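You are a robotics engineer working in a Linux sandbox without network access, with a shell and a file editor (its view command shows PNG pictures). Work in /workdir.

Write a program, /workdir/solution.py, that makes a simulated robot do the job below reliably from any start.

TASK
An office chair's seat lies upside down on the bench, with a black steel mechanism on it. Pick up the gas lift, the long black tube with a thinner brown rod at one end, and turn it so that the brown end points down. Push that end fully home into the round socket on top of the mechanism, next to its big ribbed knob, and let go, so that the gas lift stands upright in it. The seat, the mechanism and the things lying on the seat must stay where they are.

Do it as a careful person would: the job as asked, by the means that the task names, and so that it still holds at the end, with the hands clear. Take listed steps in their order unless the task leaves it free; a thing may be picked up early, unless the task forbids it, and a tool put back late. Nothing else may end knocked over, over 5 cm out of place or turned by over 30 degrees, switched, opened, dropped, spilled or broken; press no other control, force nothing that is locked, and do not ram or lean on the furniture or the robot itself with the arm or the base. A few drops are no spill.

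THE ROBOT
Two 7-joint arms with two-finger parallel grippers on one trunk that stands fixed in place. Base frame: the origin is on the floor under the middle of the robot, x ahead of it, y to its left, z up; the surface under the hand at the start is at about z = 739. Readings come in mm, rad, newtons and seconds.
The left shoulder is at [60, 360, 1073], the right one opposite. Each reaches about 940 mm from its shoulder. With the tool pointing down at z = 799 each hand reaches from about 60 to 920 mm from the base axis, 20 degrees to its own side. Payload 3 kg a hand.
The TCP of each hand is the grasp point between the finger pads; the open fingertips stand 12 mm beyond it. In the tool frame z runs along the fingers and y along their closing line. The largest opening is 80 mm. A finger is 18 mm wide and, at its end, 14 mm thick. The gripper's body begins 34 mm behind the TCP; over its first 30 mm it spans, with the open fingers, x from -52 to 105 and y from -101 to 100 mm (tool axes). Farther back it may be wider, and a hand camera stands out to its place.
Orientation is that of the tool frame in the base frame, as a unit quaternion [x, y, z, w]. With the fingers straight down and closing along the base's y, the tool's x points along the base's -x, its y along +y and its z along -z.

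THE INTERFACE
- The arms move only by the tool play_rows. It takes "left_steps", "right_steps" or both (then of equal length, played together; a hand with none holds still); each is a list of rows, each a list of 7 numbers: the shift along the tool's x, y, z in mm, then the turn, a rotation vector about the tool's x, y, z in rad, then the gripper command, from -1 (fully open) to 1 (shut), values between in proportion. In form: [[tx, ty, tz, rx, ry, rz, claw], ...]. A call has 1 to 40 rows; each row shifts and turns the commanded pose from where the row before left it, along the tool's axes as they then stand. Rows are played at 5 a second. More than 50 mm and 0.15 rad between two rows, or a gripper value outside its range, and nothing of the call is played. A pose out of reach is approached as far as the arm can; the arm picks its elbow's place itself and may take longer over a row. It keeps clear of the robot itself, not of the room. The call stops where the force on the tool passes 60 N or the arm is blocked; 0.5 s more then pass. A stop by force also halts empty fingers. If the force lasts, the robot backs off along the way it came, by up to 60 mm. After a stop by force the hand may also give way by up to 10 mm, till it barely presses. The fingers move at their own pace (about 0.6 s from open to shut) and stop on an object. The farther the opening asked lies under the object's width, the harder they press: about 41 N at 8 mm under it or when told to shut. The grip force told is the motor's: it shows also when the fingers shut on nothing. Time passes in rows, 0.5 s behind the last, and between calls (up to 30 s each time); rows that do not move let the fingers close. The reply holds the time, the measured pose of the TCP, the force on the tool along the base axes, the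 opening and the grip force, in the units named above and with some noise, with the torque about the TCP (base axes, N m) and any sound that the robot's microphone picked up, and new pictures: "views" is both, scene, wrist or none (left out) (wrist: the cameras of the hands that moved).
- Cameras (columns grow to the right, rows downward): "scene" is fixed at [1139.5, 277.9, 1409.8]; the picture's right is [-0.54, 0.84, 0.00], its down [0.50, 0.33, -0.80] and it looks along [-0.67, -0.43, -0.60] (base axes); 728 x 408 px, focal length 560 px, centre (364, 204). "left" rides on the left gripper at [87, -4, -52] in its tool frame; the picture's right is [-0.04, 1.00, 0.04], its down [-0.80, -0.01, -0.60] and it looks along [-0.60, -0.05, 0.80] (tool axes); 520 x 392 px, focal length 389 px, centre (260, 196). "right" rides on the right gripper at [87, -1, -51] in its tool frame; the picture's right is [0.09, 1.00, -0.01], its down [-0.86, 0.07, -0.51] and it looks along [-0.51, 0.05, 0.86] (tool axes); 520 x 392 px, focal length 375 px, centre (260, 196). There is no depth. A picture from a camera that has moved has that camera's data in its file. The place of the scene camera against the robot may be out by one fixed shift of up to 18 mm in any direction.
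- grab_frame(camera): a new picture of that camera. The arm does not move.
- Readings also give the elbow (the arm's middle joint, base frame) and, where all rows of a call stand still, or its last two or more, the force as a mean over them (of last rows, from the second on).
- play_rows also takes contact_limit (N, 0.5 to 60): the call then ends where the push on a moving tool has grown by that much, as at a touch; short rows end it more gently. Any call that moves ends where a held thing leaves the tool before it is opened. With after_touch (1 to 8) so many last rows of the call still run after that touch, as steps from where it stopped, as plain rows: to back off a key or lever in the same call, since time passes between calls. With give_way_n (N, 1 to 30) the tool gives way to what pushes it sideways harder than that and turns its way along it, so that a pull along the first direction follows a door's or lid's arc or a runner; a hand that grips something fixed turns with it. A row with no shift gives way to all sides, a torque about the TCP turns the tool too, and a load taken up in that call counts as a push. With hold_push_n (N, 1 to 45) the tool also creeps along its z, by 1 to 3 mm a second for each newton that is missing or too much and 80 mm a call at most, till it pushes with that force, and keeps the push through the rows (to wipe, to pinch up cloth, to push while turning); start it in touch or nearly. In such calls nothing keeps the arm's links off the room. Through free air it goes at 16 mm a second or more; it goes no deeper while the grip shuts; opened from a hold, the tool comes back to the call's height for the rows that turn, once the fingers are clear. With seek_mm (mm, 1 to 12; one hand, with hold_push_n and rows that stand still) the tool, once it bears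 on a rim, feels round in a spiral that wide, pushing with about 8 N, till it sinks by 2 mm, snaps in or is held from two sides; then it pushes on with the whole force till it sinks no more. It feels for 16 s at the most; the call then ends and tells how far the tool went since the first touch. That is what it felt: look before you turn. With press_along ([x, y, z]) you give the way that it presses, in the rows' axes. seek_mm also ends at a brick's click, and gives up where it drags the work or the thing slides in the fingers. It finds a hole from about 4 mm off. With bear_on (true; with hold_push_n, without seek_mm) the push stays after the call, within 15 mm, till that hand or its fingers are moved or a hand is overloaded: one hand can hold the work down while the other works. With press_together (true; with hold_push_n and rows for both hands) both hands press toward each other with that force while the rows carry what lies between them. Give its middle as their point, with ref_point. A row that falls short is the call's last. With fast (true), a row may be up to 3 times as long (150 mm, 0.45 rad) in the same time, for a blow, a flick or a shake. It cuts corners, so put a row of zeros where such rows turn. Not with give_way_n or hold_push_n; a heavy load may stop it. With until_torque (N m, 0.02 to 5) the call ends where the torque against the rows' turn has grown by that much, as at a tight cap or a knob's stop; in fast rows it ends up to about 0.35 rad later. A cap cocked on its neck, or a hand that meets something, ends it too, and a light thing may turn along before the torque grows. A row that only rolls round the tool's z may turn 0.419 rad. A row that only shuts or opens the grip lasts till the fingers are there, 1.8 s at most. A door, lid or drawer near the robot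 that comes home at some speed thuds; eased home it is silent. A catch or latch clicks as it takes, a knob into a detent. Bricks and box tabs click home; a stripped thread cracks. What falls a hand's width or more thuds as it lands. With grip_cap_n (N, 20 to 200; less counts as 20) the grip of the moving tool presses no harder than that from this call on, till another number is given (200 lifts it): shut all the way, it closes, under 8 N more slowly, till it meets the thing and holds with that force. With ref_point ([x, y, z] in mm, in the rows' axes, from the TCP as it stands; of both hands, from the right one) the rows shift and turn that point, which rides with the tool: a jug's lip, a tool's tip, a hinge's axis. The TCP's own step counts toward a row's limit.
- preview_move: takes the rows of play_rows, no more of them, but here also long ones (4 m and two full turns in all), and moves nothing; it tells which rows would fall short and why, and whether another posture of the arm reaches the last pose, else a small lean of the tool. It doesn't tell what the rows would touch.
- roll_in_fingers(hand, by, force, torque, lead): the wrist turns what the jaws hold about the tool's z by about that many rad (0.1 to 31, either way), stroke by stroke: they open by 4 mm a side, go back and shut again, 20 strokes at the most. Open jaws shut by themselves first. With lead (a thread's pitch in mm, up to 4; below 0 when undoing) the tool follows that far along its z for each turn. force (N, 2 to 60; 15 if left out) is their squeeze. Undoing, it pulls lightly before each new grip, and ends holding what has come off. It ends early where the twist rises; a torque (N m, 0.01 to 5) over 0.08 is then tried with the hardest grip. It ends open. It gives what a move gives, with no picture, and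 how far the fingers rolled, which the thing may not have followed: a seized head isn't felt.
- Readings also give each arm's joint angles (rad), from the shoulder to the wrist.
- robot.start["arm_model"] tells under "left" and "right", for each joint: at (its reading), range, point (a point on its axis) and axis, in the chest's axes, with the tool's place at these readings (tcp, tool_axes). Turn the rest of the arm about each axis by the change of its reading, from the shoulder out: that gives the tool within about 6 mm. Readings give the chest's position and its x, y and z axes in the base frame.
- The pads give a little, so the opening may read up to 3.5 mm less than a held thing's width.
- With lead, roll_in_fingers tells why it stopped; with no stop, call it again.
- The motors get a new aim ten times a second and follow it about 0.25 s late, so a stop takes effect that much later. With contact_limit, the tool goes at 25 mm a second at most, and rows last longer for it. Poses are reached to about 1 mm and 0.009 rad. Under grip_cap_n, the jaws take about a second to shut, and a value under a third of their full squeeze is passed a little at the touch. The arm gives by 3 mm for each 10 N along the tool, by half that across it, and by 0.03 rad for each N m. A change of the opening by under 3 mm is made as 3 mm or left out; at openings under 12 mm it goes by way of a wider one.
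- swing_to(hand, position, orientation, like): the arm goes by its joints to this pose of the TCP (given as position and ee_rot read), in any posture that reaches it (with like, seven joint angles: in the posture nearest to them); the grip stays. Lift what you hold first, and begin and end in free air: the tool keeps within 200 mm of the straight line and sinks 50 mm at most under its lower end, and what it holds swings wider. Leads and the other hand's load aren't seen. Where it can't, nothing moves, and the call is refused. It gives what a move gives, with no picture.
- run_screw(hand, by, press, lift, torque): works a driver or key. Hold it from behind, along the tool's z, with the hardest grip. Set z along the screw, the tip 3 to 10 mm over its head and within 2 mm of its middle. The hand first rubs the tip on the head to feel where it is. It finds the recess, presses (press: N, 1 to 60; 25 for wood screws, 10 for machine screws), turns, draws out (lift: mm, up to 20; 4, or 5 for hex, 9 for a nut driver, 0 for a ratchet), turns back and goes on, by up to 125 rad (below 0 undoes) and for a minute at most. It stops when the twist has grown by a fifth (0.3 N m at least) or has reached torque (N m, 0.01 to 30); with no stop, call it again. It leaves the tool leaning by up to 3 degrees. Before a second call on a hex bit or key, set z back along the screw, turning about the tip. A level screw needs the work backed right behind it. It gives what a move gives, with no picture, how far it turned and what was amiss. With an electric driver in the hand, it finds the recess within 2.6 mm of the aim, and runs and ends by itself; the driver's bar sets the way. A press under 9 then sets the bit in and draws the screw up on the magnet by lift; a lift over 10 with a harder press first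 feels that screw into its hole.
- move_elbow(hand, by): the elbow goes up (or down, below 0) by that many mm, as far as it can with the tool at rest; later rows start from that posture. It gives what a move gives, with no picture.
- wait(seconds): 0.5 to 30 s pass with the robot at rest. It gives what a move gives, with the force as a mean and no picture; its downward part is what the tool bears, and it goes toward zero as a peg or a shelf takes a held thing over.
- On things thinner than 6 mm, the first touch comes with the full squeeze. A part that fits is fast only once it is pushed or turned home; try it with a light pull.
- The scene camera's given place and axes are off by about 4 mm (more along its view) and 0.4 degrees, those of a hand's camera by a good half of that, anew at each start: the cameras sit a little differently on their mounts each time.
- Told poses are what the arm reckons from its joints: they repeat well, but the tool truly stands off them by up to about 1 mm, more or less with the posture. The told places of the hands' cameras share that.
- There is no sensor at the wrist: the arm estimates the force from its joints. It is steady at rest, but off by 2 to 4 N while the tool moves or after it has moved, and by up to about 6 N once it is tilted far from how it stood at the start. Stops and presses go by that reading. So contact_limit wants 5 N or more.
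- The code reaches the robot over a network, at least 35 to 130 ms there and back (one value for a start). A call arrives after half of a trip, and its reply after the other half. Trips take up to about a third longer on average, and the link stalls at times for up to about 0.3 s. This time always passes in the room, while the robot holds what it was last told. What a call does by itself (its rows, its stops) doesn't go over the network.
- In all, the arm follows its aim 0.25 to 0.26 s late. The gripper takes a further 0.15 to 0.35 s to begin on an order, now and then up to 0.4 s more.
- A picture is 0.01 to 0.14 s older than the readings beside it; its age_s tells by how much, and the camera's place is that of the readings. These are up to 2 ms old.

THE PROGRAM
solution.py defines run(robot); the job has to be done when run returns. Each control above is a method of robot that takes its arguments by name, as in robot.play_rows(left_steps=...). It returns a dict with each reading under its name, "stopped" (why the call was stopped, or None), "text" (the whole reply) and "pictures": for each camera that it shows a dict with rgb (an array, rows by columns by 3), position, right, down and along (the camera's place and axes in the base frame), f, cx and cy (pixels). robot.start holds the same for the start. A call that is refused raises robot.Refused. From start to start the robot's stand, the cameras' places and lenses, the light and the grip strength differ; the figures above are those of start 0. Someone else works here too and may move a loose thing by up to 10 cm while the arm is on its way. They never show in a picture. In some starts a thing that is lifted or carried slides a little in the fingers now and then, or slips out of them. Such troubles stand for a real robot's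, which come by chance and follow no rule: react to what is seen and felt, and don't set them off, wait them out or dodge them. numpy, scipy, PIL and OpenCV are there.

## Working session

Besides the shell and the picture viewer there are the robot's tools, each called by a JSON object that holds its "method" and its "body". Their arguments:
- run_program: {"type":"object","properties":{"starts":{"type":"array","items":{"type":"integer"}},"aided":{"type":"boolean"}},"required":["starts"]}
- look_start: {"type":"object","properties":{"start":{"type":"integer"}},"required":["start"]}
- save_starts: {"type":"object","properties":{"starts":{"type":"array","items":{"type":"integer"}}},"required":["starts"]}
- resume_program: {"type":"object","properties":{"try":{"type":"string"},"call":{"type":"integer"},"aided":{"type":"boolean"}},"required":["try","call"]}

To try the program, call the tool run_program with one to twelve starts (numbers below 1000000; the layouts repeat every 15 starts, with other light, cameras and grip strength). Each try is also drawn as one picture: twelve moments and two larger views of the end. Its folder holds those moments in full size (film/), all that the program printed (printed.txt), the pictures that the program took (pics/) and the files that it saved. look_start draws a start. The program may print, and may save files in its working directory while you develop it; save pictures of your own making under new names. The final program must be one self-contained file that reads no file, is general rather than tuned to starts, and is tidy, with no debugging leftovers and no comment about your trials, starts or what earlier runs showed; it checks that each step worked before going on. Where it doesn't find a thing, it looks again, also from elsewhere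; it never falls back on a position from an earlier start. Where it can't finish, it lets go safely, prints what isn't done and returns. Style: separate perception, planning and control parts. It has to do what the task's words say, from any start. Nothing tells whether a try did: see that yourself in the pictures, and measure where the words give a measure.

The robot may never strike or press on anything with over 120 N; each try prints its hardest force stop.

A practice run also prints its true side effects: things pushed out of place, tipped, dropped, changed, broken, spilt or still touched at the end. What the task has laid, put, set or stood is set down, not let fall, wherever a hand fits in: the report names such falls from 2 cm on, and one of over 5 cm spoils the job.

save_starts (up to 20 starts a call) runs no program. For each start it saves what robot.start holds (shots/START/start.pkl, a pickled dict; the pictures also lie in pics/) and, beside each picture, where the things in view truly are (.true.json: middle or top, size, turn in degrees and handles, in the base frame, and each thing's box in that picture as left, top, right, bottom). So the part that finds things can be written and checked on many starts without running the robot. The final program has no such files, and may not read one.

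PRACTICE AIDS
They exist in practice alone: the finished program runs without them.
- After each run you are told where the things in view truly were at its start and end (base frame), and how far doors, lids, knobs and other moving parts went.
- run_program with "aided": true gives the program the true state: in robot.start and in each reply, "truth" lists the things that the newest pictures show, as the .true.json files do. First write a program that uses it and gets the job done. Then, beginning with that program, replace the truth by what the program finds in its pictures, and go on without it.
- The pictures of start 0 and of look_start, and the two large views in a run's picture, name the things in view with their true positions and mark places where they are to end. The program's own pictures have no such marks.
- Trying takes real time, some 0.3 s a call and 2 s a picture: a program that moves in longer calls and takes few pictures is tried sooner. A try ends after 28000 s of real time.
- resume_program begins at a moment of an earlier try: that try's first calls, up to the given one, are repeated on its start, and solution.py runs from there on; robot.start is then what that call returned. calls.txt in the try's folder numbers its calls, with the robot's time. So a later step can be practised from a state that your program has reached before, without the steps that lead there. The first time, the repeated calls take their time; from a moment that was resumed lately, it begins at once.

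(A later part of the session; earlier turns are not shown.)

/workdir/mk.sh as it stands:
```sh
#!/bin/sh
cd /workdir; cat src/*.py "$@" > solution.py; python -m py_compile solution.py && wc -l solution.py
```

```bash
cd /workdir && head -c 29000 src/b_perception.py
```

```text
# ======================================================================================================
# Perception
# ======================================================================================================

class View:
    """A picture with its camera, and maps of it that don't depend on exposure or colour cast."""

    def __init__(self, picture):
        axes = np.column_stack([picture[name] for name in ("right", "down", "along")])
        self.pose = Pose(np.array(picture["position"], float), Rotation.from_matrix(axes).as_matrix())
        self.pivot = self.eye
        self.focal = picture["f"]
        self.centre = np.array([picture["cx"], picture["cy"]]) - 0.5
        rgb = np.asarray(picture["rgb"], np.float32)
        self.size = np.array(rgb.shape[1::-1])
        grey = cv2.GaussianBlur(rgb.mean(axis=2), (0, 0), 0.7)
        self.grey = grey / max(float(np.median(grey)), 1.0)
        tint = -np.diff(np.log(cv2.GaussianBlur(rgb, (0, 0), 1.1) + 8.0), axis=2)
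        tint -= np.median(tint, axis=(0, 1))
        self.brown = np.clip(cv2.GaussianBlur(tint, (0, 0), 0.8).min(axis=2) / 0.1, 0.0, 1.0)
        self.shades = np.dstack([2.0 * np.sqrt(self.grey), tint]).astype(np.float32)

    def pinned(self, seen, place):
        """This view, shifted so that what it shows at one point lies at a place. Near there it is exact."""
        view = copy(self)
        view.pose, view.pivot = self.pose.shifted(place - seen), place
        return view

    @property
    def eye(self):
        return self.pose.position

    def depth(self, points):
        return (points - self.eye) @ self.pose.axes[:, 2]

    def pixels_per_mm(self, points):
        return self.focal / np.maximum(self.depth(points), 20.0)

    def project(self, points):
        return self.centre + ((points - self.eye) @ self.pose.axes[:, :2]) * self.pixels_per_mm(points)[..., None]

    def shows(self, points, border=3):
        pixels = self.project(points)
        return (self.depth(points) > 20.0) & np.all((pixels > border) & (pixels < self.size - border), axis=-1)

    def rays(self, pixels):
        return unit((pixels - self.centre) / self.focal @ self.pose.axes[:, :2].T + self.pose.axes[:, 2])

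    def sample(self, image, points):
        """Values of one of this view's maps at an array of points in space."""
        pixels = self.project(points).reshape(len(points), -1, 2).astype(np.float32)
        values = cv2.remap(image, pixels, None, cv2.INTER_LINEAR, borderMode=cv2.BORDER_REPLICATE)
        return values.reshape(points.shape[:-1] + image.shape[2:])

    def error_at(self, point):
        """How far off, across its line of sight, this view may place a point."""
        return 0.1 + 0.005 * norm(point - self.pivot)


@dataclass(frozen=True)
class Sighting:
    """What one view tells of a shape: linear equations in its values, and how well it matched (0 to 1)."""
    equations: list
    support: float


def solve(equations):
    """Least squares over equations (coefficients, value, error)."""
    coefficients, values, errors = (np.array(column, float) for column in zip(*equations))
    return np.linalg.lstsq(coefficients / errors[:, None], values / errors, rcond=None)[0]


def refine(shape, views, reaches, **spread):
    """Fit a shape to the views, searching within each reach (mm) in turn. Gives it and its supports."""
    prior = shape.prior(**spread)
    for reach in reaches:
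        sightings = [shape.sighting(view, reach) for view in views]
        shape = shape.from_values(solve(prior + [e for s in sightings if s.support > shape.SEEN for e in s.equations]))
    return shape, np.array([sighting.support for sighting in sightings])


@dataclass(frozen=True)
class GasLift:
    """Its six values are the tip and the axis times the scale."""
    tip: np.ndarray
    axis: np.ndarray
    scale: float = 1.0

    SEEN = 0.3      # the least support of a sighting that counts
    PIECE = 14.0    # the length over which edges are averaged
    EDGE = 0.005    # the change of shade, per pixel, of a faint edge

    @staticmethod
    def from_values(values):
        return GasLift(values[:3], unit(values[3:]), float(np.clip(norm(values[3:]), 0.75, 1.3)))

    def point(self, station):
        return self.tip + np.multiply.outer(np.asarray(station) * self.scale, self.axis)

    def radius(self, station):
        return np.interp(station, *PROFILE) * self.scale

    def station(self, point):
        return float((point - self.tip) @ self.axis) / self.scale

    def tilt(self):
        return angle_between(self.axis, UP)

    def placed(self, pose):
        return GasLift(pose.place(self.tip), pose.axes @ self.axis, self.scale)

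    def gap(self, other):
        """The largest distance between like points of two gas lifts."""
        return float(norm(self.point([0.0, LENGTH]) - other.point([0.0, LENGTH])).max())

    @staticmethod
    def on_plane(station, normal, point, error):
        return np.r_[normal, station * normal], normal @ point, error

    def prior(self, station=BAND, shift=30.0, slide=30.0, turn=0.2, rescale=0.06):
        """Equations that keep a fit near this gas lift: its point at one station, its axis and its scale."""
        ways = axes_from(self.axis, np.eye(3)[np.argmin(np.abs(self.axis))]).T
        places = [self.on_plane(station, way, self.point(station), e) for way, e in zip(ways, (shift, shift, slide))]
        spans = [(np.r_[0.0 * way, way], way @ self.axis * self.scale, e) for way, e in zip(ways, (turn, turn, rescale))]
        return places + spans

    def facing(self, view):
        """The distance from the axis to the eye, the direction to it, and the direction across both."""
        to_eye = across(view.eye - self.tip, self.axis)
        return max(norm(to_eye), 2.0 * TUBE_RADIUS), unit(to_eye), np.cross(self.axis, unit(to_eye))

    def visible_pieces(self, view):
        """The stations of the pieces whose both flanks a view shows, and their apparent half widths."""
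        distance, _, side = self.facing(view)
        hidden = max(self.station(view.eye) - ROD_END, 0.0) / distance * TUBE_RADIUS
        stations = np.r_[np.arange(10.0, ROD_END - 10.0 - hidden, self.PIECE), np.arange(BAND + 20.0, LENGTH - 10.0, self.PIECE)]
        widths = self.radius(stations) / np.sqrt(1.0 - (self.radius(stations) / distance) ** 2)
        shown = view.shows(self.point(stations) + np.multiply.outer([widths, -widths], side)).all(axis=0)
        return stations[shown], widths[shown]

    def piece_evidence(self, view, station, widths, shifts):
        """For each trial width and sideways shift of a piece: how well it has two flanks, and a brown middle.

        Only sharp edges in pairs count, because a highlight is stronger than either flank."""
        offsets = np.arange(shifts[0] - 2.0 * widths[-1], shifts[-1] + 2.0 * widths[-1], shifts[1] - shifts[0])
        strip = self.point(station + self.PIECE * np.linspace(-0.5, 0.5, 12))[:, None] + np.outer(offsets, self.facing(view)[2])
        pixel = 1.0 / view.pixels_per_mm(self.point(station))
        slope = norm(np.gradient(view.sample(view.shades, strip).mean(axis=0), offsets, axis=0)) * pixel
        around = np.interp(offsets + max(1.5 * pixel, 1.0) * np.array([[-1.0], [1.0]]), offsets, slope).mean(axis=0)
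        sharp = np.maximum(slope - around, 1e-5)
        left, right = (np.interp(shifts + sign * widths[:, None], offsets, sharp) for sign in (-1.0, 1.0))
        flanks = 1.0 / (1.0 + self.EDGE / left + self.EDGE / right)
        if station > ROD_END:
            return flanks, 0.0 * shifts
        brown = view.sample(view.brown, strip).mean(axis=0)
        inside, left, right = (np.interp(shifts + widths.mean() * np.array(at)[:, None], offsets, brown).mean(axis=0)
                               for at in ((-0.7, -0.35, 0.0, 0.35, 0.7), (-1.7, -1.3), (1.3, 1.7)))
        return flanks, inside - np.maximum(left, right)

    def sighting(self, view, reach):
        """Try every straight course within reach (mm) to either side, at several widths."""
        stations, widths = self.visible_pieces(view)
        if len(stations) < 4:
            return Sighting([], 0.0)
        shifts = np.linspace(-reach, reach, 41 + 2 * int(reach))
        factors = np.linspace(0.9, 1.1, 17)
        flanks, brown = map(np.array, zip(*(self.piece_evidence(view, station, width * factors, shifts)
                                            for station, width in zip(stations, widths))))
        share = (stations - stations[0]) / (stations[-1] - stations[0])
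        first, last = np.indices((len(shifts), len(shifts))).reshape(2, -1)
        courses = np.rint(np.outer(1.0 - share, first) + np.outer(share, last)).astype(int)
        totals = sum(score[:, course] for score, course in zip(flanks + brown[:, None], courses))
        factor, best = np.unravel_index(np.argmax(totals), totals.shape)
        pieces, course = np.arange(len(stations)), courses[:, best]

        support = flanks[pieces, factor, course].mean()
        on_rod = stations < 0.75 * ROD_END
        if on_rod.sum() > 2:
            support = np.sqrt(support * max(brown[pieces, course][on_rod].mean(), 0.0))

        distance, near, side = self.facing(view)
        ends = self.point(stations[[0, -1]]) + np.outer(shifts[course[[0, -1]]], side)
        normal, axis = unit(np.cross(*(ends - view.eye))), unit(ends[1] - ends[0])
        sideways = [self.on_plane(s, normal, view.eye, view.error_at(end)) for s, end in zip(stations[[0, -1]], ends)]
        by_width = (np.r_[near, stations.mean() * near + distance / factors[factor] / self.scale * self.axis],
                    near @ view.eye, distance * (0.02 + 0.08 / view.pixels_per_mm(ends).max()))
        seen = GasLift(ends[0] - axis * stations[0] * self.scale, axis, self.scale)
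        return Sighting(sideways + [by_width] + seen.landmarks(view, 2.0 * reach + 6.0), float(support))

    def landmarks(self, view, reach):
        """Equations from where, along the axis, a view shows the rod's brown tip and the tube's brown band."""
        _, near, side = self.facing(view)
        shifts = np.arange(-reach - 15.0, reach + 15.0, 0.5)
        equations = []
        for station, arc, pattern in ((0.0, 0.6, ((-6, -1), (-2, -1), (2, 1), (6, 1))),
                                      (BAND, 1.2, ((-11, -1), (-1, 1), (1, 1), (9, -1)))):
            turns = np.linspace(-arc, arc, 13)
            spokes = (np.outer(np.cos(turns), near) + np.outer(np.sin(turns), side)) * self.radius(station)
            arcs = self.point(station + shifts)[:, None] + spokes
            brown = view.sample(view.brown, arcs).mean(axis=1)
            match = sum(sign * np.interp(shifts + at, shifts, brown) for at, sign in pattern) / 2.0
            match = np.convolve(match, np.ones(9) / 9.0, "same") * (np.abs(shifts) < reach)
            mark = arcs[np.argmax(match), len(turns) // 2]
            if match.max() > 0.2 and view.shows(mark, border=10):
                equations.append(self.on_plane(station, unit(np.cross(side, mark - view.eye)),
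                                               view.eye - near * self.radius(station), 2.0 + view.error_at(mark)))
        return equations


def best_ring(view, middle, radii, reach, step, dark_inside):
    """The level ring that best follows edges, with its centre reach[0] to reach[1] mm from middle.

    Gives its centre, its radius and how well it matched (0 to 1)."""
    def plane(extent):
        offsets = step * np.arange(-np.ceil(extent / step) - 2, np.ceil(extent / step) + 3)
        return offsets + 1j * offsets[:, None]

    def place(spots):
        return middle + np.stack([spots.real, spots.imag, 0.0 * spots.real], axis=-1)

    spots, spokes = plane(reach[1] + radii.max()), plane(radii.max())
    pixel = 1.0 / view.pixels_per_mm(middle)
    patch = cv2.GaussianBlur(view.sample(view.grey, place(spots)), (0, 0), 0.5 * pixel / step)
    slope = (np.gradient(patch, axis=1) + 1j * np.gradient(patch, axis=0)) * pixel / step
    order = 1 if dark_inside else 2
    field = np.exp(1j * order * np.angle(slope)) * np.abs(slope) / (np.abs(slope) + 0.03)
    allowed = (np.abs(spots) >= reach[0]) & (np.abs(spots) <= reach[1])
    matches = []
    for radius in radii:
        weight = np.exp(-((np.abs(spokes) - radius) / step) ** 2)
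        ring = np.exp(1j * order * np.angle(spokes)) * weight / weight.sum()
        matches.append(allowed * sum(cv2.filter2D(part(field).astype(np.float32), -1, part(ring).astype(np.float32))
                                     for part in (np.real, np.imag)))
    size, row, column = np.unravel_index(np.argmax(matches), np.shape(matches))
    return place(spots[row, column]), radii[size], float(matches[size][row, column])


@dataclass(frozen=True)
class Socket:
    """Its four values are the middle of the mouth and the scale."""
    mouth: np.ndarray
    scale: float = 1.0

    SEEN = 0.45

    @staticmethod
    def from_values(values):
        return Socket(values[:3], float(np.clip(values[3], 0.75, 1.3)))

    def prior(self, shift=30.0, rise=30.0, rescale=0.06):
        return list(zip(np.eye(4), np.r_[self.mouth, self.scale], (shift, shift, rise, rescale)))

    def sighting(self, view, reach):
        if not view.shows(self.mouth, border=10):
            return Sighting([], 0.0)
        radii = SOCKET_RADIUS * self.scale * np.linspace(0.88, 1.12, 9)
        mouth, radius, support = best_ring(view, self.mouth, radii, (0.0, reach), 0.3 + 0.02 * reach, True)
        ray, distance = unit(mouth - view.eye), norm(mouth - view.eye)
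        equations = [(np.r_[way, 0.0], way @ mouth, view.error_at(mouth)) for way in axes_from(ray, [1.0, 0.0, 1.0]).T[:2]]
        range_error = distance * (0.02 + 0.03 / view.pixels_per_mm(mouth))
        return Sighting(equations + [(np.r_[ray, -distance * SOCKET_RADIUS / radius], ray @ view.eye, range_error)], support)

    def knob_support(self, view):
        """How well a view shows the round top of the knob next to this socket."""
        radii = KNOB_RADIUS * self.scale * np.linspace(0.9, 1.1, 5)
        reach = KNOB_DISTANCE * self.scale * np.array([0.85, 1.15])
        return best_ring(view, self.mouth + UP * KNOB_RIM * self.scale, radii, reach, 1.4, False)[2]

    def depth_of(self, lift):
        """How far the rod's tip is under the mouth, as a share of the socket's depth."""
        return (self.mouth[2] - lift.tip[2]) / (SOCKET_DEPTH * lift.scale)

    def bears(self, lift):
        """Whether the gas lift stands upright on this socket. How deep is not asked: a hidden tip can't be placed."""
        return norm(across(lift.tip - self.mouth)) < SOCKET_RADIUS and lift.tilt() < UPRIGHT_TILT and self.depth_of(lift) > -0.5


def brown_streaks(view):
    """Rays to the two ends of each longish brown patch."""
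    mask = cv2.morphologyEx((view.brown > 0.55).astype(np.uint8), cv2.MORPH_CLOSE, np.ones((3, 3)))
    count, labels, stats, _ = cv2.connectedComponentsWithStats(cv2.morphologyEx(mask, cv2.MORPH_OPEN, np.ones((5, 5))))
    streaks = []
    for label in 1 + np.argsort(-stats[1:count, cv2.CC_STAT_AREA])[:14]:
        pixels = np.argwhere(labels == label)[:, ::-1].astype(float)
        middle = pixels.mean(axis=0)
        variances, directions = np.linalg.eigh(np.cov(pixels.T))
        if len(pixels) > 80 and variances[1] > 2.5 * variances[0]:
            ends = np.percentile((pixels - middle) @ directions[:, 1], [3, 97])
            streaks.append(view.rays(middle + np.outer(ends, directions[:, 1])))
    return streaks


def streak_in_space(eyes, streaks):
    """The two ends of a streak seen from several eyes, or None if the sightings don't agree."""
    ends = []
    for end in (0, 1):
        planes = unit([np.cross(*streak) for streak in streaks])
        cuts = np.cross(planes, [streak[end] for streak in streaks])
        normals = np.vstack([planes, 0.12 * cuts])
        levels = np.sum(normals * np.vstack([eyes, eyes]), axis=1)
        point = np.linalg.lstsq(normals, levels, rcond=None)[0]
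        ranges = [(point - eye) @ streak[end] for eye, streak in zip(eyes, streaks)]
        if norm(normals @ point - levels) > 6.0 or min(ranges) < 80.0 or max(ranges) > 1400.0:
            return None
        ends.append(point)
    return ends


def find_gas_lift(views):
    """The gas lift in any pose, from at least two views of it; None if they don't show it."""
    guesses = []
    for (first, streaks_a), (second, streaks_b) in combinations([(v, brown_streaks(v)) for v in views], 2):
        if norm(first.eye - second.eye) < 60.0:
            continue
        for a, b, order in product(streaks_a, streaks_b, (1, -1)):
            ends = streak_in_space([first.eye, second.eye], [a, b[::order]])
            if ends and 60.0 < norm(ends[1] - ends[0]) < 230.0:
                rod = np.linspace(*ends, 12)
                brown = sum(np.mean(view.sample(view.brown, rod) * view.shows(rod)) for view in views)
                guesses += [(brown, GasLift(tip, unit(other - tip))) for tip, other in (ends, ends[::-1])]

    tried, best, best_score = [], None, 0.0
    for _, guess in sorted(guesses, key=lambda entry: -entry[0]):
        if len(tried) < 10 and all(guess.gap(other) > 40.0 for other in tried):
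            tried.append(guess)
            lift, supports = refine(guess, views, (20.0, 12.0, 8.0))
            score = np.sum(supports ** 4)
            if np.sum(supports > 0.5) > 1 and 0.85 < lift.scale < 1.17 and score > best_score:
                best, best_score = lift, score
    return best


def dark_mouths(view):
    """Dark patches that look like a level circle, each as the way from the eye to a mouth of scale 1."""
    found = []
    for level in (0.22, 0.3, 0.4, 0.55, 0.15):
        contours, _ = cv2.findContours((view.grey < level).astype(np.uint8), cv2.RETR_LIST, cv2.CHAIN_APPROX_NONE)
        for contour in contours:
            if not 25.0 < -cv2.contourArea(contour, oriented=True) < 6000.0:
                continue
            rays = view.rays(contour[:, 0].astype(float))
            if rays[:, 2].max() > -0.25:
                continue
            flat = rays[:, :2] / -rays[:, 2:]
            middle = np.linalg.lstsq(np.c_[2.0 * flat, np.ones(len(flat))], np.sum(flat ** 2, axis=1), rcond=None)[0][:2]
            radii = norm(flat - middle) + 0.5 / (view.focal * -rays[:, 2])
            way = np.r_[middle, -1.0] * SOCKET_RADIUS / radii.mean()
            if radii.std() < 0.1 * radii.mean() and norm(way) < 1500.0 \
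                    and all(angle_between(way, other) > 0.01 for other in found):
                sizes = SOCKET_RADIUS * np.linspace(0.8, 1.4, 13)
                mouth, radius, support = best_ring(view, view.eye + way, sizes, (0.0, 4.0), 0.7, True)
                if support > Socket.SEEN:
                    found.append((mouth - view.eye) * SOCKET_RADIUS / radius)
    return found


def find_socket(views, lowest):
    """The socket, above a height and next to its knob, from at least two views; None if they don't show it."""
    tried, best = [], None
    for (first, mouths_a), (second, mouths_b) in combinations([(v, dark_mouths(v)) for v in views], 2):
        for a, b in product(mouths_a, mouths_b):
            scales = np.linalg.lstsq(np.column_stack([a, -b]), second.eye - first.eye, rcond=None)[0]
            mouth = first.eye + a * scales[0]
            if norm(second.eye + b * scales[1] - mouth) > 12.0 or np.abs(scales - 1.0).max() > 0.25 or mouth[2] < lowest \
                    or angle_between(a, b) < 0.12 or any(norm(mouth - other) < 20.0 for other in tried):
                continue
            tried.append(mouth)
            socket, supports = refine(Socket(mouth, float(scales.mean())), views, (14.0, 8.0))
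            knobs = np.array([socket.knob_support(view) for view, s in zip(views, supports) if s > Socket.SEEN])
            if np.sum(knobs > 0.55) > 1 and (best is None or socket.mouth[2] > best.mouth[2]):
                best = socket
    return best


def follow_gas_lift(lift, station, view):
    """The gas lift corrected by one more view, or None if that view doesn't show it about there."""
    free, supports = refine(lift, [view], (16.0, 8.0), station=station, turn=0.03, rescale=0.01)
    allowed = 9.0 + 0.03 * norm(view.eye - lift.point(station))
    band = free.point(BAND) + free.radius(BAND) * free.facing(view)[1]
    band_missing = view.shows(band, border=35) and not free.landmarks(view, 15.0)
    if supports[0] < 0.6 or band_missing or norm(free.point(station) - lift.point(station)) > allowed:
        return None
    return refine(lift, [view], (16.0, 6.0), station=station, shift=4.0, slide=5.0, turn=0.02, rescale=0.015)[0]


def between_pads(lift, tool, width):
    """The gas lift in the frame of a tool that has shut on it: the pads centre it and measure its scale."""
    seen, in_plane = lift.placed(tool.inverse()), np.array([1.0, 0.0, 1.0])
    station, axis = lift.station(tool.position), unit(seen.axis * in_plane)
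    scale = float(lift.scale * (width + PAD_GIVE) / (2.0 * lift.radius(station)))
    return GasLift(seen.point(station) * in_plane - station * scale * axis, axis, scale)


def locate_held(lift, station, views):
    """The gas lift that was held at a station, but may have slid down or swung in the fingers since."""
    def fit(guess, pivot, shift):
        return refine(guess, views, (25.0, 10.0, 4.0), station=pivot, shift=shift, rescale=0.005)

    slides = np.arange(0.0, LENGTH - station + 25.0, 50.0)
    best, supports = max((fit(GasLift(lift.point(-slide), lift.axis, lift.scale), station + slide, 3.0) for slide in slides),
                         key=lambda entry: entry[1].sum())
    if supports.min() > 0.55:
        return best
    found = find_gas_lift(views)
    if found is None:
        raise Trouble("the gas lift is not to be seen in the hand")
    return fit(GasLift(found.tip, found.axis, lift.scale), BAND, 30.0)[0]


def locate_together(socket, lift, station, views):
    """The socket, and the gas lift that is held at a station, as the same views show them.

    Each view is pinned to the socket first, so that the camera's error cancels between the two."""
    socket, supports = refine(socket, views, (16.0, 8.0), shift=10.0, rise=3.0, rescale=0.05)
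    if supports.min() < 0.6:
        socket = find_socket(views, socket.mouth[2] - 30.0)
    if socket is None:
        raise Trouble("the socket is not to be seen")
    views = [view.pinned(refine(socket, [view], (8.0, 2.0), rise=0.01)[0].mouth, socket.mouth) for view in views]
    return socket, locate_held(lift, station, views)


def check_gas_lift(lift, views):
    """The gas lift as the views show it very near the given one, or None."""
    lift, supports = refine(lift, views, (12.0, 5.0), station=0.0, shift=3.0, slide=5.0, rescale=0.005)
    return lift if supports.min() > 0.5 else None
```

```bash
cd /workdir && cat dev/wrap.py && cat dev/S && cat dev/s2.sh && ./mk.sh dev/wrap.py && ls
```

```text
# ---- dev logging ----
import pickle as _pk, sys as _sys, traceback as _tb
np.set_printoptions(precision=2,suppress=True,linewidth=250)
_LOG=open('log.txt','w'); _REC=[]; _T={}; _PICS=[]
def _log(*a): print(*a,file=_LOG); _LOG.flush()
def _tl():
    g=np.array(_T['gas lift']['centre']); o=np.array(_T['gas lift outer tube']['centre']); k=_T['gas lift']['size'][2]/180
    a=unit(o-g); return GasLift(g-a*90*k,a,k)
def _ts():
    k=_T['gas lift']['size'][2]/180; return Socket(np.array(_T['tilt housing']['pivot'])+UP*48.8*k,k)
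def _who(n=2):
    f=_sys._getframe(n); o=[]
    while f:
        if f.f_code.co_name in dir(Job) and f.f_code.co_name!='carry_on': o.append(f.f_code.co_name)
        f=f.f_back
    return '<'.join(o[:2])
_call=Link.call; _N=[0]
def _c(self,control,**a):
    r=_call(self,control,**a); _N[0]+=1
    for t in r.get('truth') or []: _T[t['name']]=t
    side='left' if 'left_steps' in a or a.get('hand')=='left' or a.get('camera')=='left' else 'right'
    g=lambda k:np.array(self.readings[side+'_'+k])
    if control=='preview_move':
        if 'every row' not in r['text']: _log(_N[0],'  preview',_who(),r['text'][:230])
    elif control=='grab_frame': _log(_N[0],'  look',side,'#%d'%len(_PICS))
    else: _log(_N[0],'t',r.get('t'),_who(),control[:5],side[0],{k:v for k,v in a.items() if k in('hold_push_n','contact_limit')} or '',g('position'),'F',g('ft_force'),'w',g('grip_width'),'q',g('joint angles'),r.get('heard') or '',r['stopped'] or '', 'SHORT' if 'short' in r['text'] else '')
    return r
Link.call=_c
_vi=View.__init__
def _v(self,p):
    _vi(self,p); self.n=len(_PICS); _PICS.append((dict(p),dict(_T)))
View.__init__=_v
def _err(s):
    try:
        if isinstance(s,tuple): return ' | '.join(map(_err,s))
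        if isinstance(s,GasLift):
            o=f'lift {s.tip} ax {s.axis*57.3} k {s.scale:.3f}'
            if _T: L=_tl(); o+=f' err tip {s.tip-L.tip} s260 {s.point(260)-L.point(260)} k {s.scale/L.scale:.3f}'
            return o
        if isinstance(s,Socket):
            o=f'sock {s.mouth} k {s.scale:.3f}'
            if _T: S=_ts(); o+=f' err {s.mouth-S.mouth} k {s.scale/S.scale:.3f}'
            return o
    except KeyError: pass
    return str(s)
def _plain(x):
    if isinstance(x,View): return ('view',x.n)
    if isinstance(x,(list,tuple)): return [_plain(y) for y in x]
    if isinstance(x,GasLift): return ('lift',x.tip,x.axis,x.scale)
    if isinstance(x,Socket): return ('socket',x.mouth,x.scale)
    return x
def _spy(name):
    f=globals()[name]
    def g(*a,**k):
        _REC.append([name,_plain(a),None]); r=f(*a,**k); _REC[-1][2]=_plain(r); _log('    >>',name,_err(r)); return r
    globals()[name]=g
for _n in('find_gas_lift','find_socket','follow_gas_lift','locate_together','locate_held','check_gas_lift'): _spy(_n)
_ti=Trouble.__init__
def _t(self,*a): _ti(self,*a); _log('!! TROUBLE',*a)
Trouble.__init__=_t
_run=run
def run(robot):
    if len(robot.start['pictures'])<3:
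        robot.start['pictures']={s:robot.grab_frame(camera=s)['pictures'][s] for s in('left','right')}
    for t in robot.start.get('truth') or []: _T[t['name']]=t
    try: _run(robot)
    except Trouble: pass
    except Exception: print(_tb.format_exc()[-700:])
    finally: _pk.dump((_PICS,_REC),open('rec.pkl','wb'))
#!/bin/sh
grep -E "$2" /workdir/runs/$1/log.txt | sed -e 's/ q \[[^]]*\]//' -e 's/  */ /g' -e 's/play_ //' | cut -c1-${3:-200}
#!/bin/sh
# compact seating summary
for d in /workdir/runs/$1_*; do echo "== $(basename $d)"; grep -E "contact_limit|hold_push_n': [2-4]|snap|thud|check_gas|TROUBLE|SHORT|swing" $d/log.txt | grep -v "take<.*contact" | sed -e 's/ q \[[^]]*\]//' -e 's/  */ /g' -e 's/play_ //' -e "s/'hold_push_n': //" -e "s/'contact_limit': //" -e 's/ t [0-9.]*//' -e 's/push_home//' -e 's/stopped in row.*/STOP/' -e 's/lower_into_socket/low/' -e 's/.*check_gas_lift.*ax/ ax/' -e 's/ k .*//' | cut -c1-130 | head -${2:-8}; done
1187 solution.py
__pycache__
dev
mk.sh
pics
runs
shots
solution.py
src
start0
```

{"method": "run_program", "body": {"starts": [100,101,102,103,104,105,106,107]}}

```text
start 100: the program ran to its end; ended at 150 s after 107 calls; force stops 0; side effects: none; picture: runs/032_start100/film.png
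truly, at the start (base frame, mm): tilt housing middle [835.0, 120.0, 733.0], turned to -0.0 degrees (shut 0.0, open 10.0); gas lift outer tube middle [628.0, -151.0, 658.0], slid to -0.0 (shut 0.0, open 92.0); tilt tension knob middle [795.0, 124.0, 782.0], turned to 0.0 degrees (shut 0.0, open 720.0); machine screw middle [744.0, 82.0, 714.0], turned -96.0 degrees; gas lift middle [794.0, -171.0, 658.0], turned -97.0 degrees; seat height lever middle [853.0, -75.0, 746.0], turned to -0.0 degrees (shut 0.0, open 9.0); long cross-head screwdriver middle [730.0, 30.0, 716.0], turned -20.0 degrees; machine screw middle [838.0, 197.0, 709.0], turned 74.0 degrees
truly, at the end (base frame, mm): tilt housing middle [835.0, 120.0, 733.0], turned to -0.0 degrees (shut 0.0, open 10.0); gas lift outer tube middle [875.0, 116.0, 996.0], slid to -0.0 (shut 0.0, open 92.0); gas lift middle [875.0, 116.0, 828.0], turned -144.0 degrees; tilt tension knob middle [795.0, 124.0, 782.0], turned to 0.0 degrees (shut 0.0, open 720.0); seat height lever middle [853.0, -75.0, 746.0], turned to -0.0 degrees (shut 0.0, open 9.0); machine screw middle [838.0, 197.0, 709.0], turned 74.0 degrees; chair tilt mechanism middle [853.0, 118.0, 723.0], turned -96.0 degrees; long cross-head screwdriver middle [730.0, 30.0, 716.0], turned -20.0 degrees; machine screw middle [744.0, 82.0, 714.0], turned -96.0 degrees; chair seat middle [848.0, 118.0, 675.0], turned -96.0 degrees
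truly, parts that move: tilt housing turns from 0 (shut) to 10 (open) degrees: -0 at the start, -0 to -0 on the way, -0 at the end; gas lift outer tube slides from 0 (shut) to 92 (open) mm: -0 at the start, -0 to -0 on the way, -0 at the end; tilt tension knob turns from 0 (shut) to 720 (open) degrees: 0 at the start, 0 to 0 on the way, 0 at the end; seat height lever turns from 0 (shut) to 9 (open) degrees: -0 at the start, -0 to -0 on the way, -0 at the end
Setback: the gas lift is not to be seen in the hand.
Done: the gas lift stands in the socket, pushed home.

start 101: the program ran to its end; ended at 130 s after 103 calls; force stops 0; side effects: none; picture: runs/032_start101/film.png
truly, at the start (base frame, mm): tilt housing middle [743.0, 261.0, 740.0], turned to -0.0 degrees (shut 0.0, open 10.0); tilt tension knob middle [702.0, 257.0, 789.0], turned to 0.0 degrees (shut 0.0, open 720.0); gas lift outer tube middle [582.0, -75.0, 665.0], slid to -0.0 (shut 0.0, open 93.0); seat height lever middle [800.0, 73.0, 753.0], turned to -0.0 degrees (shut 0.0, open 9.0); gas lift middle [749.0, -47.0, 665.0], turned -80.0 degrees; machine screw middle [729.0, 338.0, 716.0], turned 86.0 degrees; machine screw middle [661.0, 205.0, 721.0], turned -84.0 degrees; long cross-head screwdriver middle [657.0, 151.0, 723.0], turned -8.0 degrees; chair tilt mechanism middle [761.0, 263.0, 729.0], turned -84.0 degrees
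truly, at the end (base frame, mm): tilt housing middle [743.0, 261.0, 740.0], turned to -0.0 degrees (shut 0.0, open 10.0); gas lift outer tube middle [783.0, 265.0, 1005.0], slid to -0.0 (shut 0.0, open 93.0); gas lift middle [783.0, 265.0, 836.0], turned -134.0 degrees; tilt tension knob middle [702.0, 257.0, 789.0], turned to 0.0 degrees (shut 0.0, open 720.0); seat height lever middle [800.0, 73.0, 753.0], turned to -0.0 degrees (shut 0.0, open 9.0); long cross-head screwdriver middle [657.0, 151.0, 723.0], turned -8.0 degrees; chair tilt mechanism middle [761.0, 263.0, 729.0], turned -84.0 degrees; machine screw middle [661.0, 205.0, 721.0], turned -84.0 degrees; chair seat middle [756.0, 262.0, 682.0], turned -84.0 degrees
truly, parts that move: tilt housing turns from 0 (shut) to 10 (open) degrees: -0 at the start, -0 to -0 on the way, -0 at the end; tilt tension knob turns from 0 (shut) to 720 (open) degrees: 0 at the start, 0 to 0 on the way, 0 at the end; gas lift outer tube slides from 0 (shut) to 93 (open) mm: -0 at the start, -0 to -0 on the way, -0 at the end; seat height lever turns from 0 (shut) to 9 (open) degrees: -0 at the start, -0 to -0 on the way, -0 at the end
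Setback: the free hand can't get a view of the socket.
Done: the gas lift stands in the socket, pushed home.

start 102: the program ran to its end; ended at 97 s after 64 calls; force stops 0; side effects: none; picture: runs/032_start102/film.png
truly, at the start (base frame, mm): tilt housing middle [697.0, 194.0, 836.0], turned to -0.0 degrees (shut 0.0, open 10.0); tilt tension knob middle [650.0, 191.0, 892.0], turned to 0.0 degrees (shut 0.0, open 720.0); machine screw middle [602.0, 135.0, 815.0], turned -86.0 degrees; machine screw middle [685.0, 282.0, 809.0], turned 83.0 degrees; chair tilt mechanism middle [717.0, 196.0, 825.0], turned -86.0 degrees; long cross-head screwdriver middle [595.0, 74.0, 817.0], turned -10.0 degrees; chair seat middle [712.0, 195.0, 771.0], turned -86.0 degrees; gas lift outer tube middle [508.0, -169.0, 751.0], slid to -0.0 (shut 0.0, open 105.0); seat height lever middle [752.0, -21.0, 851.0], turned to -0.0 degrees (shut 0.0, open 9.0); gas lift middle [698.0, -157.0, 751.0], turned -86.0 degrees
truly, at the end (base frame, mm): tilt housing middle [696.0, 194.0, 836.0], turned to -0.0 degrees (shut 0.0, open 10.0); gas lift outer tube middle [742.0, 197.0, 1135.0], slid to -0.0 (shut 0.0, open 105.0); gas lift middle [742.0, 197.0, 945.0], turned -172.0 degrees; seat height lever middle [752.0, -21.0, 851.0], turned to -0.0 degrees (shut 0.0, open 9.0); tilt tension knob middle [650.0, 191.0, 892.0], turned to 0.0 degrees (shut 0.0, open 720.0); long cross-head screwdriver middle [595.0, 74.0, 817.0], turned -10.0 degrees; chair tilt mechanism middle [717.0, 196.0, 825.0], turned -86.0 degrees; chair seat middle [712.0, 195.0, 771.0], turned -86.0 degrees; machine screw middle [685.0, 282.0, 809.0], turned 83.0 degrees
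truly, parts that move: tilt housing turns from 0 (shut) to 10 (open) degrees: -0 at the start, -0 to -0 on the way, -0 at the end; tilt tension knob turns from 0 (shut) to 720 (open) degrees: 0 at the start, 0 to 0 on the way, 0 at the end; gas lift outer tube slides from 0 (shut) to 105 (open) mm: -0 at the start, -0 to -0 on the way, -0 at the end; seat height lever turns from 0 (shut) to 9 (open) degrees: -0 at the start, -0 to -0 on the way, -0 at the end
Done: the gas lift stands in the socket, pushed home.

start 103: the program ran to its end; ended at 183 s after 151 calls; force stops 0; side effects: none; picture: runs/032_start103/film.png
truly, at the start (base frame, mm): tilt housing middle [733.0, 73.0, 836.0], turned to -0.0 degrees (shut 0.0, open 10.0); tilt tension knob middle [687.0, 76.0, 891.0], turned to 0.0 degrees (shut 0.0, open 720.0); machine screw middle [732.0, 161.0, 809.0], turned 76.0 degrees; machine screw middle [631.0, 26.0, 814.0], turned -94.0 degrees; chair tilt mechanism middle [753.0, 72.0, 824.0], turned -94.0 degrees; gas lift outer tube middle [502.0, -261.0, 752.0], slid to -0.0 (shut 0.0, open 104.0); long cross-head screwdriver middle [617.0, -33.0, 816.0], turned -18.0 degrees; gas lift middle [690.0, -273.0, 752.0], turned -94.0 degrees; chair seat middle [747.0, 71.0, 771.0], turned -94.0 degrees; seat height lever middle [761.0, -146.0, 851.0], turned to -0.0 degrees (shut 0.0, open 9.0)
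truly, at the end (base frame, mm): tilt housing middle [734.0, 73.0, 836.0], turned to -0.0 degrees (shut 0.0, open 10.0); gas lift outer tube middle [780.0, 71.0, 1133.0], slid to -0.0 (shut 0.0, open 104.0); gas lift middle [780.0, 71.0, 944.0], turned -34.0 degrees; seat height lever middle [762.0, -146.0, 851.0], turned to -0.0 degrees (shut 0.0, open 9.0); tilt tension knob middle [688.0, 76.0, 891.0], turned to 0.0 degrees (shut 0.0, open 720.0); long cross-head screwdriver middle [617.0, -33.0, 816.0], turned -18.0 degrees; chair tilt mechanism middle [755.0, 72.0, 824.0], turned -94.0 degrees; chair seat middle [747.0, 71.0, 771.0], turned -94.0 degrees; machine screw middle [732.0, 161.0, 809.0], turned 76.0 degrees
truly, parts that move: tilt housing turns from 0 (shut) to 10 (open) degrees: -0 at the start, -0 to -0 on the way, -0 at the end; tilt tension knob turns from 0 (shut) to 720 (open) degrees: 0 at the start, 0 to 0 on the way, 0 at the end; gas lift outer tube slides from 0 (shut) to 104 (open) mm: -0 at the start, -0 to -0 on the way, -0 at the end; seat height lever turns from 0 (shut) to 9 (open) degrees: -0 at the start, -0 to -0 on the way, -0 at the end
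Setback: the gas lift slipped out of the fingers.
Setback: the gas lift slipped out of the fingers.
Done: the gas lift stands in the socket, pushed home.

start 104: the program ran to its end; ended at 91 s after 62 calls; force stops 0; side effects: none; picture: runs/032_start104/film.png
truly, at the start (base frame, mm): tilt housing middle [712.0, 88.0, 857.0], turned to -0.0 degrees (shut 0.0, open 10.0); gas lift outer tube middle [760.0, -277.0, 1034.0], slid to -0.0 (shut 0.0, open 107.0); tilt tension knob middle [665.0, 90.0, 914.0], turned to 0.0 degrees (shut 0.0, open 720.0); machine screw middle [711.0, 178.0, 829.0], turned 76.0 degrees; machine screw middle [609.0, 39.0, 835.0], turned -93.0 degrees; seat height lever middle [742.0, -136.0, 872.0], turned to -0.0 degrees (shut 0.0, open 9.0); gas lift middle [760.0, -277.0, 840.0], turned -88.0 degrees; chair tilt mechanism middle [733.0, 87.0, 845.0], turned -93.0 degrees; long cross-head screwdriver middle [595.0, -21.0, 837.0], turned -18.0 degrees; chair seat middle [728.0, 86.0, 790.0], turned -93.0 degrees
truly, at the end (base frame, mm): tilt housing middle [712.0, 87.0, 857.0], turned to -0.0 degrees (shut 0.0, open 10.0); gas lift outer tube middle [759.0, 84.0, 1161.0], slid to -0.0 (shut 0.0, open 107.0); gas lift middle [759.0, 84.0, 967.0], turned -63.0 degrees; tilt tension knob middle [665.0, 90.0, 914.0], turned to 0.0 degrees (shut 0.0, open 720.0); machine screw middle [711.0, 178.0, 829.0], turned 76.0 degrees; seat height lever middle [741.0, -137.0, 872.0], turned to -0.0 degrees (shut 0.0, open 9.0); chair tilt mechanism middle [734.0, 86.0, 845.0], turned -93.0 degrees; long cross-head screwdriver middle [595.0, -21.0, 837.0], turned -18.0 degrees; machine screw middle [609.0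, 39.0, 835.0], turned -93.0 degrees; chair seat middle [727.0, 86.0, 790.0], turned -93.0 degrees
truly, parts that move: tilt housing turns from 0 (shut) to 10 (open) degrees: -0 at the start, -0 to -0 on the way, -0 at the end; gas lift outer tube slides from 0 (shut) to 107 (open) mm: -0 at the start, -0 to -0 on the way, -0 at the end; tilt tension knob turns from 0 (shut) to 720 (open) degrees: 0 at the start, 0 to 0 on the way, 0 at the end; seat height lever turns from 0 (shut) to 9 (open) degrees: -0 at the start, -0 to -0 on the way, -0 at the end
Done: the gas lift stands in the socket, pushed home.

start 105: the program ran to its end; ended at 141 s after 107 calls; force stops 0; side effects: none; picture: runs/032_start105/film.png
truly, at the start (base frame, mm): tilt housing middle [739.0, 71.0, 852.0], turned to -0.0 degrees (shut 0.0, open 10.0); gas lift outer tube middle [777.0, -291.0, 1028.0], slid to -0.0 (shut 0.0, open 106.0); tilt tension knob middle [693.0, 76.0, 908.0], turned to 0.0 degrees (shut 0.0, open 720.0); machine screw middle [744.0, 160.0, 824.0], turned 73.0 degrees; gas lift middle [777.0, -291.0, 835.0], turned -98.0 degrees; machine screw middle [634.0, 29.0, 830.0], turned -97.0 degrees; seat height lever middle [755.0, -154.0, 867.0], turned to -0.0 degrees (shut 0.0, open 9.0); chair tilt mechanism middle [760.0, 68.0, 840.0], turned -97.0 degrees; oil can middle [546.0, -601.0, 838.0], turned 106.0 degrees; chair seat middle [754.0, 68.0, 785.0], turned -97.0 degrees; long cross-head screwdriver middle [616.0, -30.0, 832.0], turned -21.0 degrees; sponge middle [730.0, -544.0, 757.0]
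truly, at the end (base frame, mm): tilt housing middle [738.0, 70.0, 852.0], turned to -0.0 degrees (shut 0.0, open 10.0); gas lift outer tube middle [785.0, 64.0, 1154.0], slid to -0.0 (shut 0.0, open 106.0); gas lift middle [785.0, 64.0, 962.0], turned -61.0 degrees; tilt tension knob middle [692.0, 76.0, 908.0], turned to 0.0 degrees (shut 0.0, open 720.0); machine screw middle [744.0, 160.0, 824.0], turned 73.0 degrees; seat height lever middle [753.0, -155.0, 867.0], turned to -0.0 degrees (shut 0.0, open 9.0); chair tilt mechanism middle [759.0, 67.0, 840.0], turned -97.0 degrees; long cross-head screwdriver middle [616.0, -30.0, 832.0], turned -21.0 degrees; chair seat middle [754.0, 68.0, 785.0], turned -97.0 degrees; machine screw middle [634.0, 29.0, 830.0], turned -97.0 degrees
truly, parts that move: tilt housing turns from 0 (shut) to 10 (open) degrees: -0 at the start, -0 to -0 on the way, -0 at the end; gas lift outer tube slides from 0 (shut) to 106 (open) mm: -0 at the start, -0 to -0 on the way, -0 at the end; tilt tension knob turns from 0 (shut) to 720 (open) degrees: 0 at the start, 0 to 0 on the way, 0 at the end; seat height lever turns from 0 (shut) to 9 (open) degrees: -0 at the start, -0 to -0 on the way, -0 at the end
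Setback: the gas lift slipped out of the fingers.
Done: the gas lift stands in the socket, pushed home.

start 106: the program ran to its end; ended at 137 s after 102 calls; force stops 0; side effects: none; picture: runs/032_start106/film.png
truly, at the start (base frame, mm): tilt housing middle [742.0, 202.0, 778.0], turned to -0.0 degrees (shut 0.0, open 10.0); tilt tension knob middle [700.0, 202.0, 830.0], turned to 0.0 degrees (shut 0.0, open 720.0); machine screw middle [736.0, 283.0, 753.0], turned 80.0 degrees; machine screw middle [652.0, 152.0, 759.0], turned -90.0 degrees; gas lift outer tube middle [553.0, -125.0, 700.0], slid to -0.0 (shut 0.0, open 97.0); chair tilt mechanism middle [761.0, 202.0, 768.0], turned -90.0 degrees; chair seat middle [756.0, 202.0, 718.0], turned -90.0 degrees; seat height lever middle [782.0, 1.0, 793.0], turned to -0.0 degrees (shut 0.0, open 9.0); long cross-head screwdriver middle [642.0, 97.0, 761.0], turned -14.0 degrees; gas lift middle [727.0, -108.0, 700.0], turned -84.0 degrees; short cross-head screwdriver middle [642.0, 731.0, 689.0], turned -90.0 degrees
truly, at the end (base frame, mm): tilt housing middle [743.0, 203.0, 778.0], turned to -0.0 degrees (shut 0.0, open 10.0); gas lift outer tube middle [785.0, 203.0, 1054.0], slid to -0.0 (shut 0.0, open 97.0); gas lift middle [785.0, 203.0, 879.0], turned -141.0 degrees; tilt tension knob middle [700.0, 203.0, 830.0], turned to 0.0 degrees (shut 0.0, open 720.0); long cross-head screwdriver middle [642.0, 97.0, 761.0], turned -14.0 degrees; machine screw middle [652.0, 152.0, 759.0], turned -90.0 degrees; seat height lever middle [781.0, 2.0, 793.0], turned to -0.0 degrees (shut 0.0, open 9.0); chair tilt mechanism middle [762.0, 203.0, 768.0], turned -90.0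 degrees; chair seat middle [756.0, 202.0, 718.0], turned -90.0 degrees
truly, parts that move: tilt housing turns from 0 (shut) to 10 (open) degrees: -0 at the start, -0 to -0 on the way, -0 at the end; tilt tension knob turns from 0 (shut) to 720 (open) degrees: 0 at the start, 0 to 0 on the way, 0 at the end; gas lift outer tube slides from 0 (shut) to 97 (open) mm: -0 at the start, -0 to -0 on the way, -0 at the end; seat height lever turns from 0 (shut) to 9 (open) degrees: -0 at the start, -0 to -0 on the way, -0 at the end
Done: the gas lift stands in the socket, pushed home.

start 107: the program ran to its end; ended at 534 s after 537 calls; force stops 0; side effects: none; picture: runs/032_start107/film.png
truly, at the start (base frame, mm): tilt housing middle [757.0, 146.0, 758.0], turned to -0.0 degrees (shut 0.0, open 10.0); tilt tension knob middle [716.0, 147.0, 808.0], turned to 0.0 degrees (shut 0.0, open 720.0); gas lift outer tube middle [566.0, -151.0, 683.0], slid to -0.0 (shut 0.0, open 93.0); machine screw middle [669.0, 100.0, 739.0], turned -91.0 degrees; machine screw middle [753.0, 225.0, 734.0], turned 79.0 degrees; seat height lever middle [791.0, -49.0, 772.0], turned to -0.0 degrees (shut 0.0, open 9.0); long cross-head screwdriver middle [658.0, 46.0, 741.0], turned -15.0 degrees; gas lift middle [735.0, -163.0, 683.0], turned -94.0 degrees; chair tilt mechanism middle [776.0, 146.0, 748.0], turned -91.0 degrees; chair seat middle [771.0, 145.0, 700.0], turned -91.0 degrees
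truly, at the end (base frame, mm): tilt housing middle [757.0, 146.0, 758.0], turned to -0.0 degrees (shut 0.0, open 10.0); gas lift outer tube middle [798.0, 146.0, 1025.0], slid to -0.0 (shut 0.0, open 93.0); gas lift middle [798.0, 146.0, 855.0], turned -158.0 degrees; tilt tension knob middle [716.0, 147.0, 808.0], turned to 0.0 degrees (shut 0.0, open 720.0); machine screw middle [753.0, 225.0, 734.0], turned 79.0 degrees; machine screw middle [669.0, 100.0, 739.0], turned -91.0 degrees; seat height lever middle [792.0, -49.0, 772.0], turned to -0.0 degrees (shut 0.0, open 9.0); chair tilt mechanism middle [776.0, 146.0, 748.0], turned -91.0 degrees; long cross-head screwdriver middle [658.0, 46.0, 741.0], turned -15.0 degrees; chair seat middle [771.0, 145.0, 700.0], turned -91.0 degrees
truly, parts that move: tilt housing turns from 0 (shut) to 10 (open) degrees: -0 at the start, -0 to -0 on the way, -0 at the end; tilt tension knob turns from 0 (shut) to 720 (open) degrees: 0 at the start, 0 to 0 on the way, 0 at the end; gas lift outer tube slides from 0 (shut) to 93 (open) mm: -0 at the start, -0 to -0 on the way, -0 at the end; seat height lever turns from 0 (shut) to 9 (open) degrees: -0 at the start, -0 to -0 on the way, -0 at the end; castor wheel turns from 0 (shut) to 360 (open) degrees: 74.8 at the start, 74.8 to 74.8 on the way, 74.8 at the end; castor wheel turns from 0 (shut) to 360 (open) degrees: 94.2 at the start, 94.2 to 94.2 on the way, 94.2 at the end; castor wheel turns from 0 (shut) to 360 (open) degrees: 50.7 at the start, 50.7 to 50.7 on the way, 50.7 at the end; castor wheel turns from 0 (shut) to 360 (open) degrees: 50.7 at the start, 50.7 to 50.7 on the way, 50.7 at the end
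Setback: the gas lift is no longer where it was seen.
Setback: the gas lift slipped out of the fingers.
Setback: the gas lift is no longer where it was seen.
Setback: no hand reaches the gas lift.
Setback: the gas lift is no longer where it was seen.
Setback: the gas lift is no longer where it was seen.
Setback: the gas lift is no longer where it was seen.
Setback: the gas lift is no longer where it was seen.
Setback: the gas lift is no longer where it was seen.
Setback: the gas lift is no longer where it was seen.
Setback: the gas lift is no longer where it was seen.
Done: the gas lift stands in the socket, pushed home.
```

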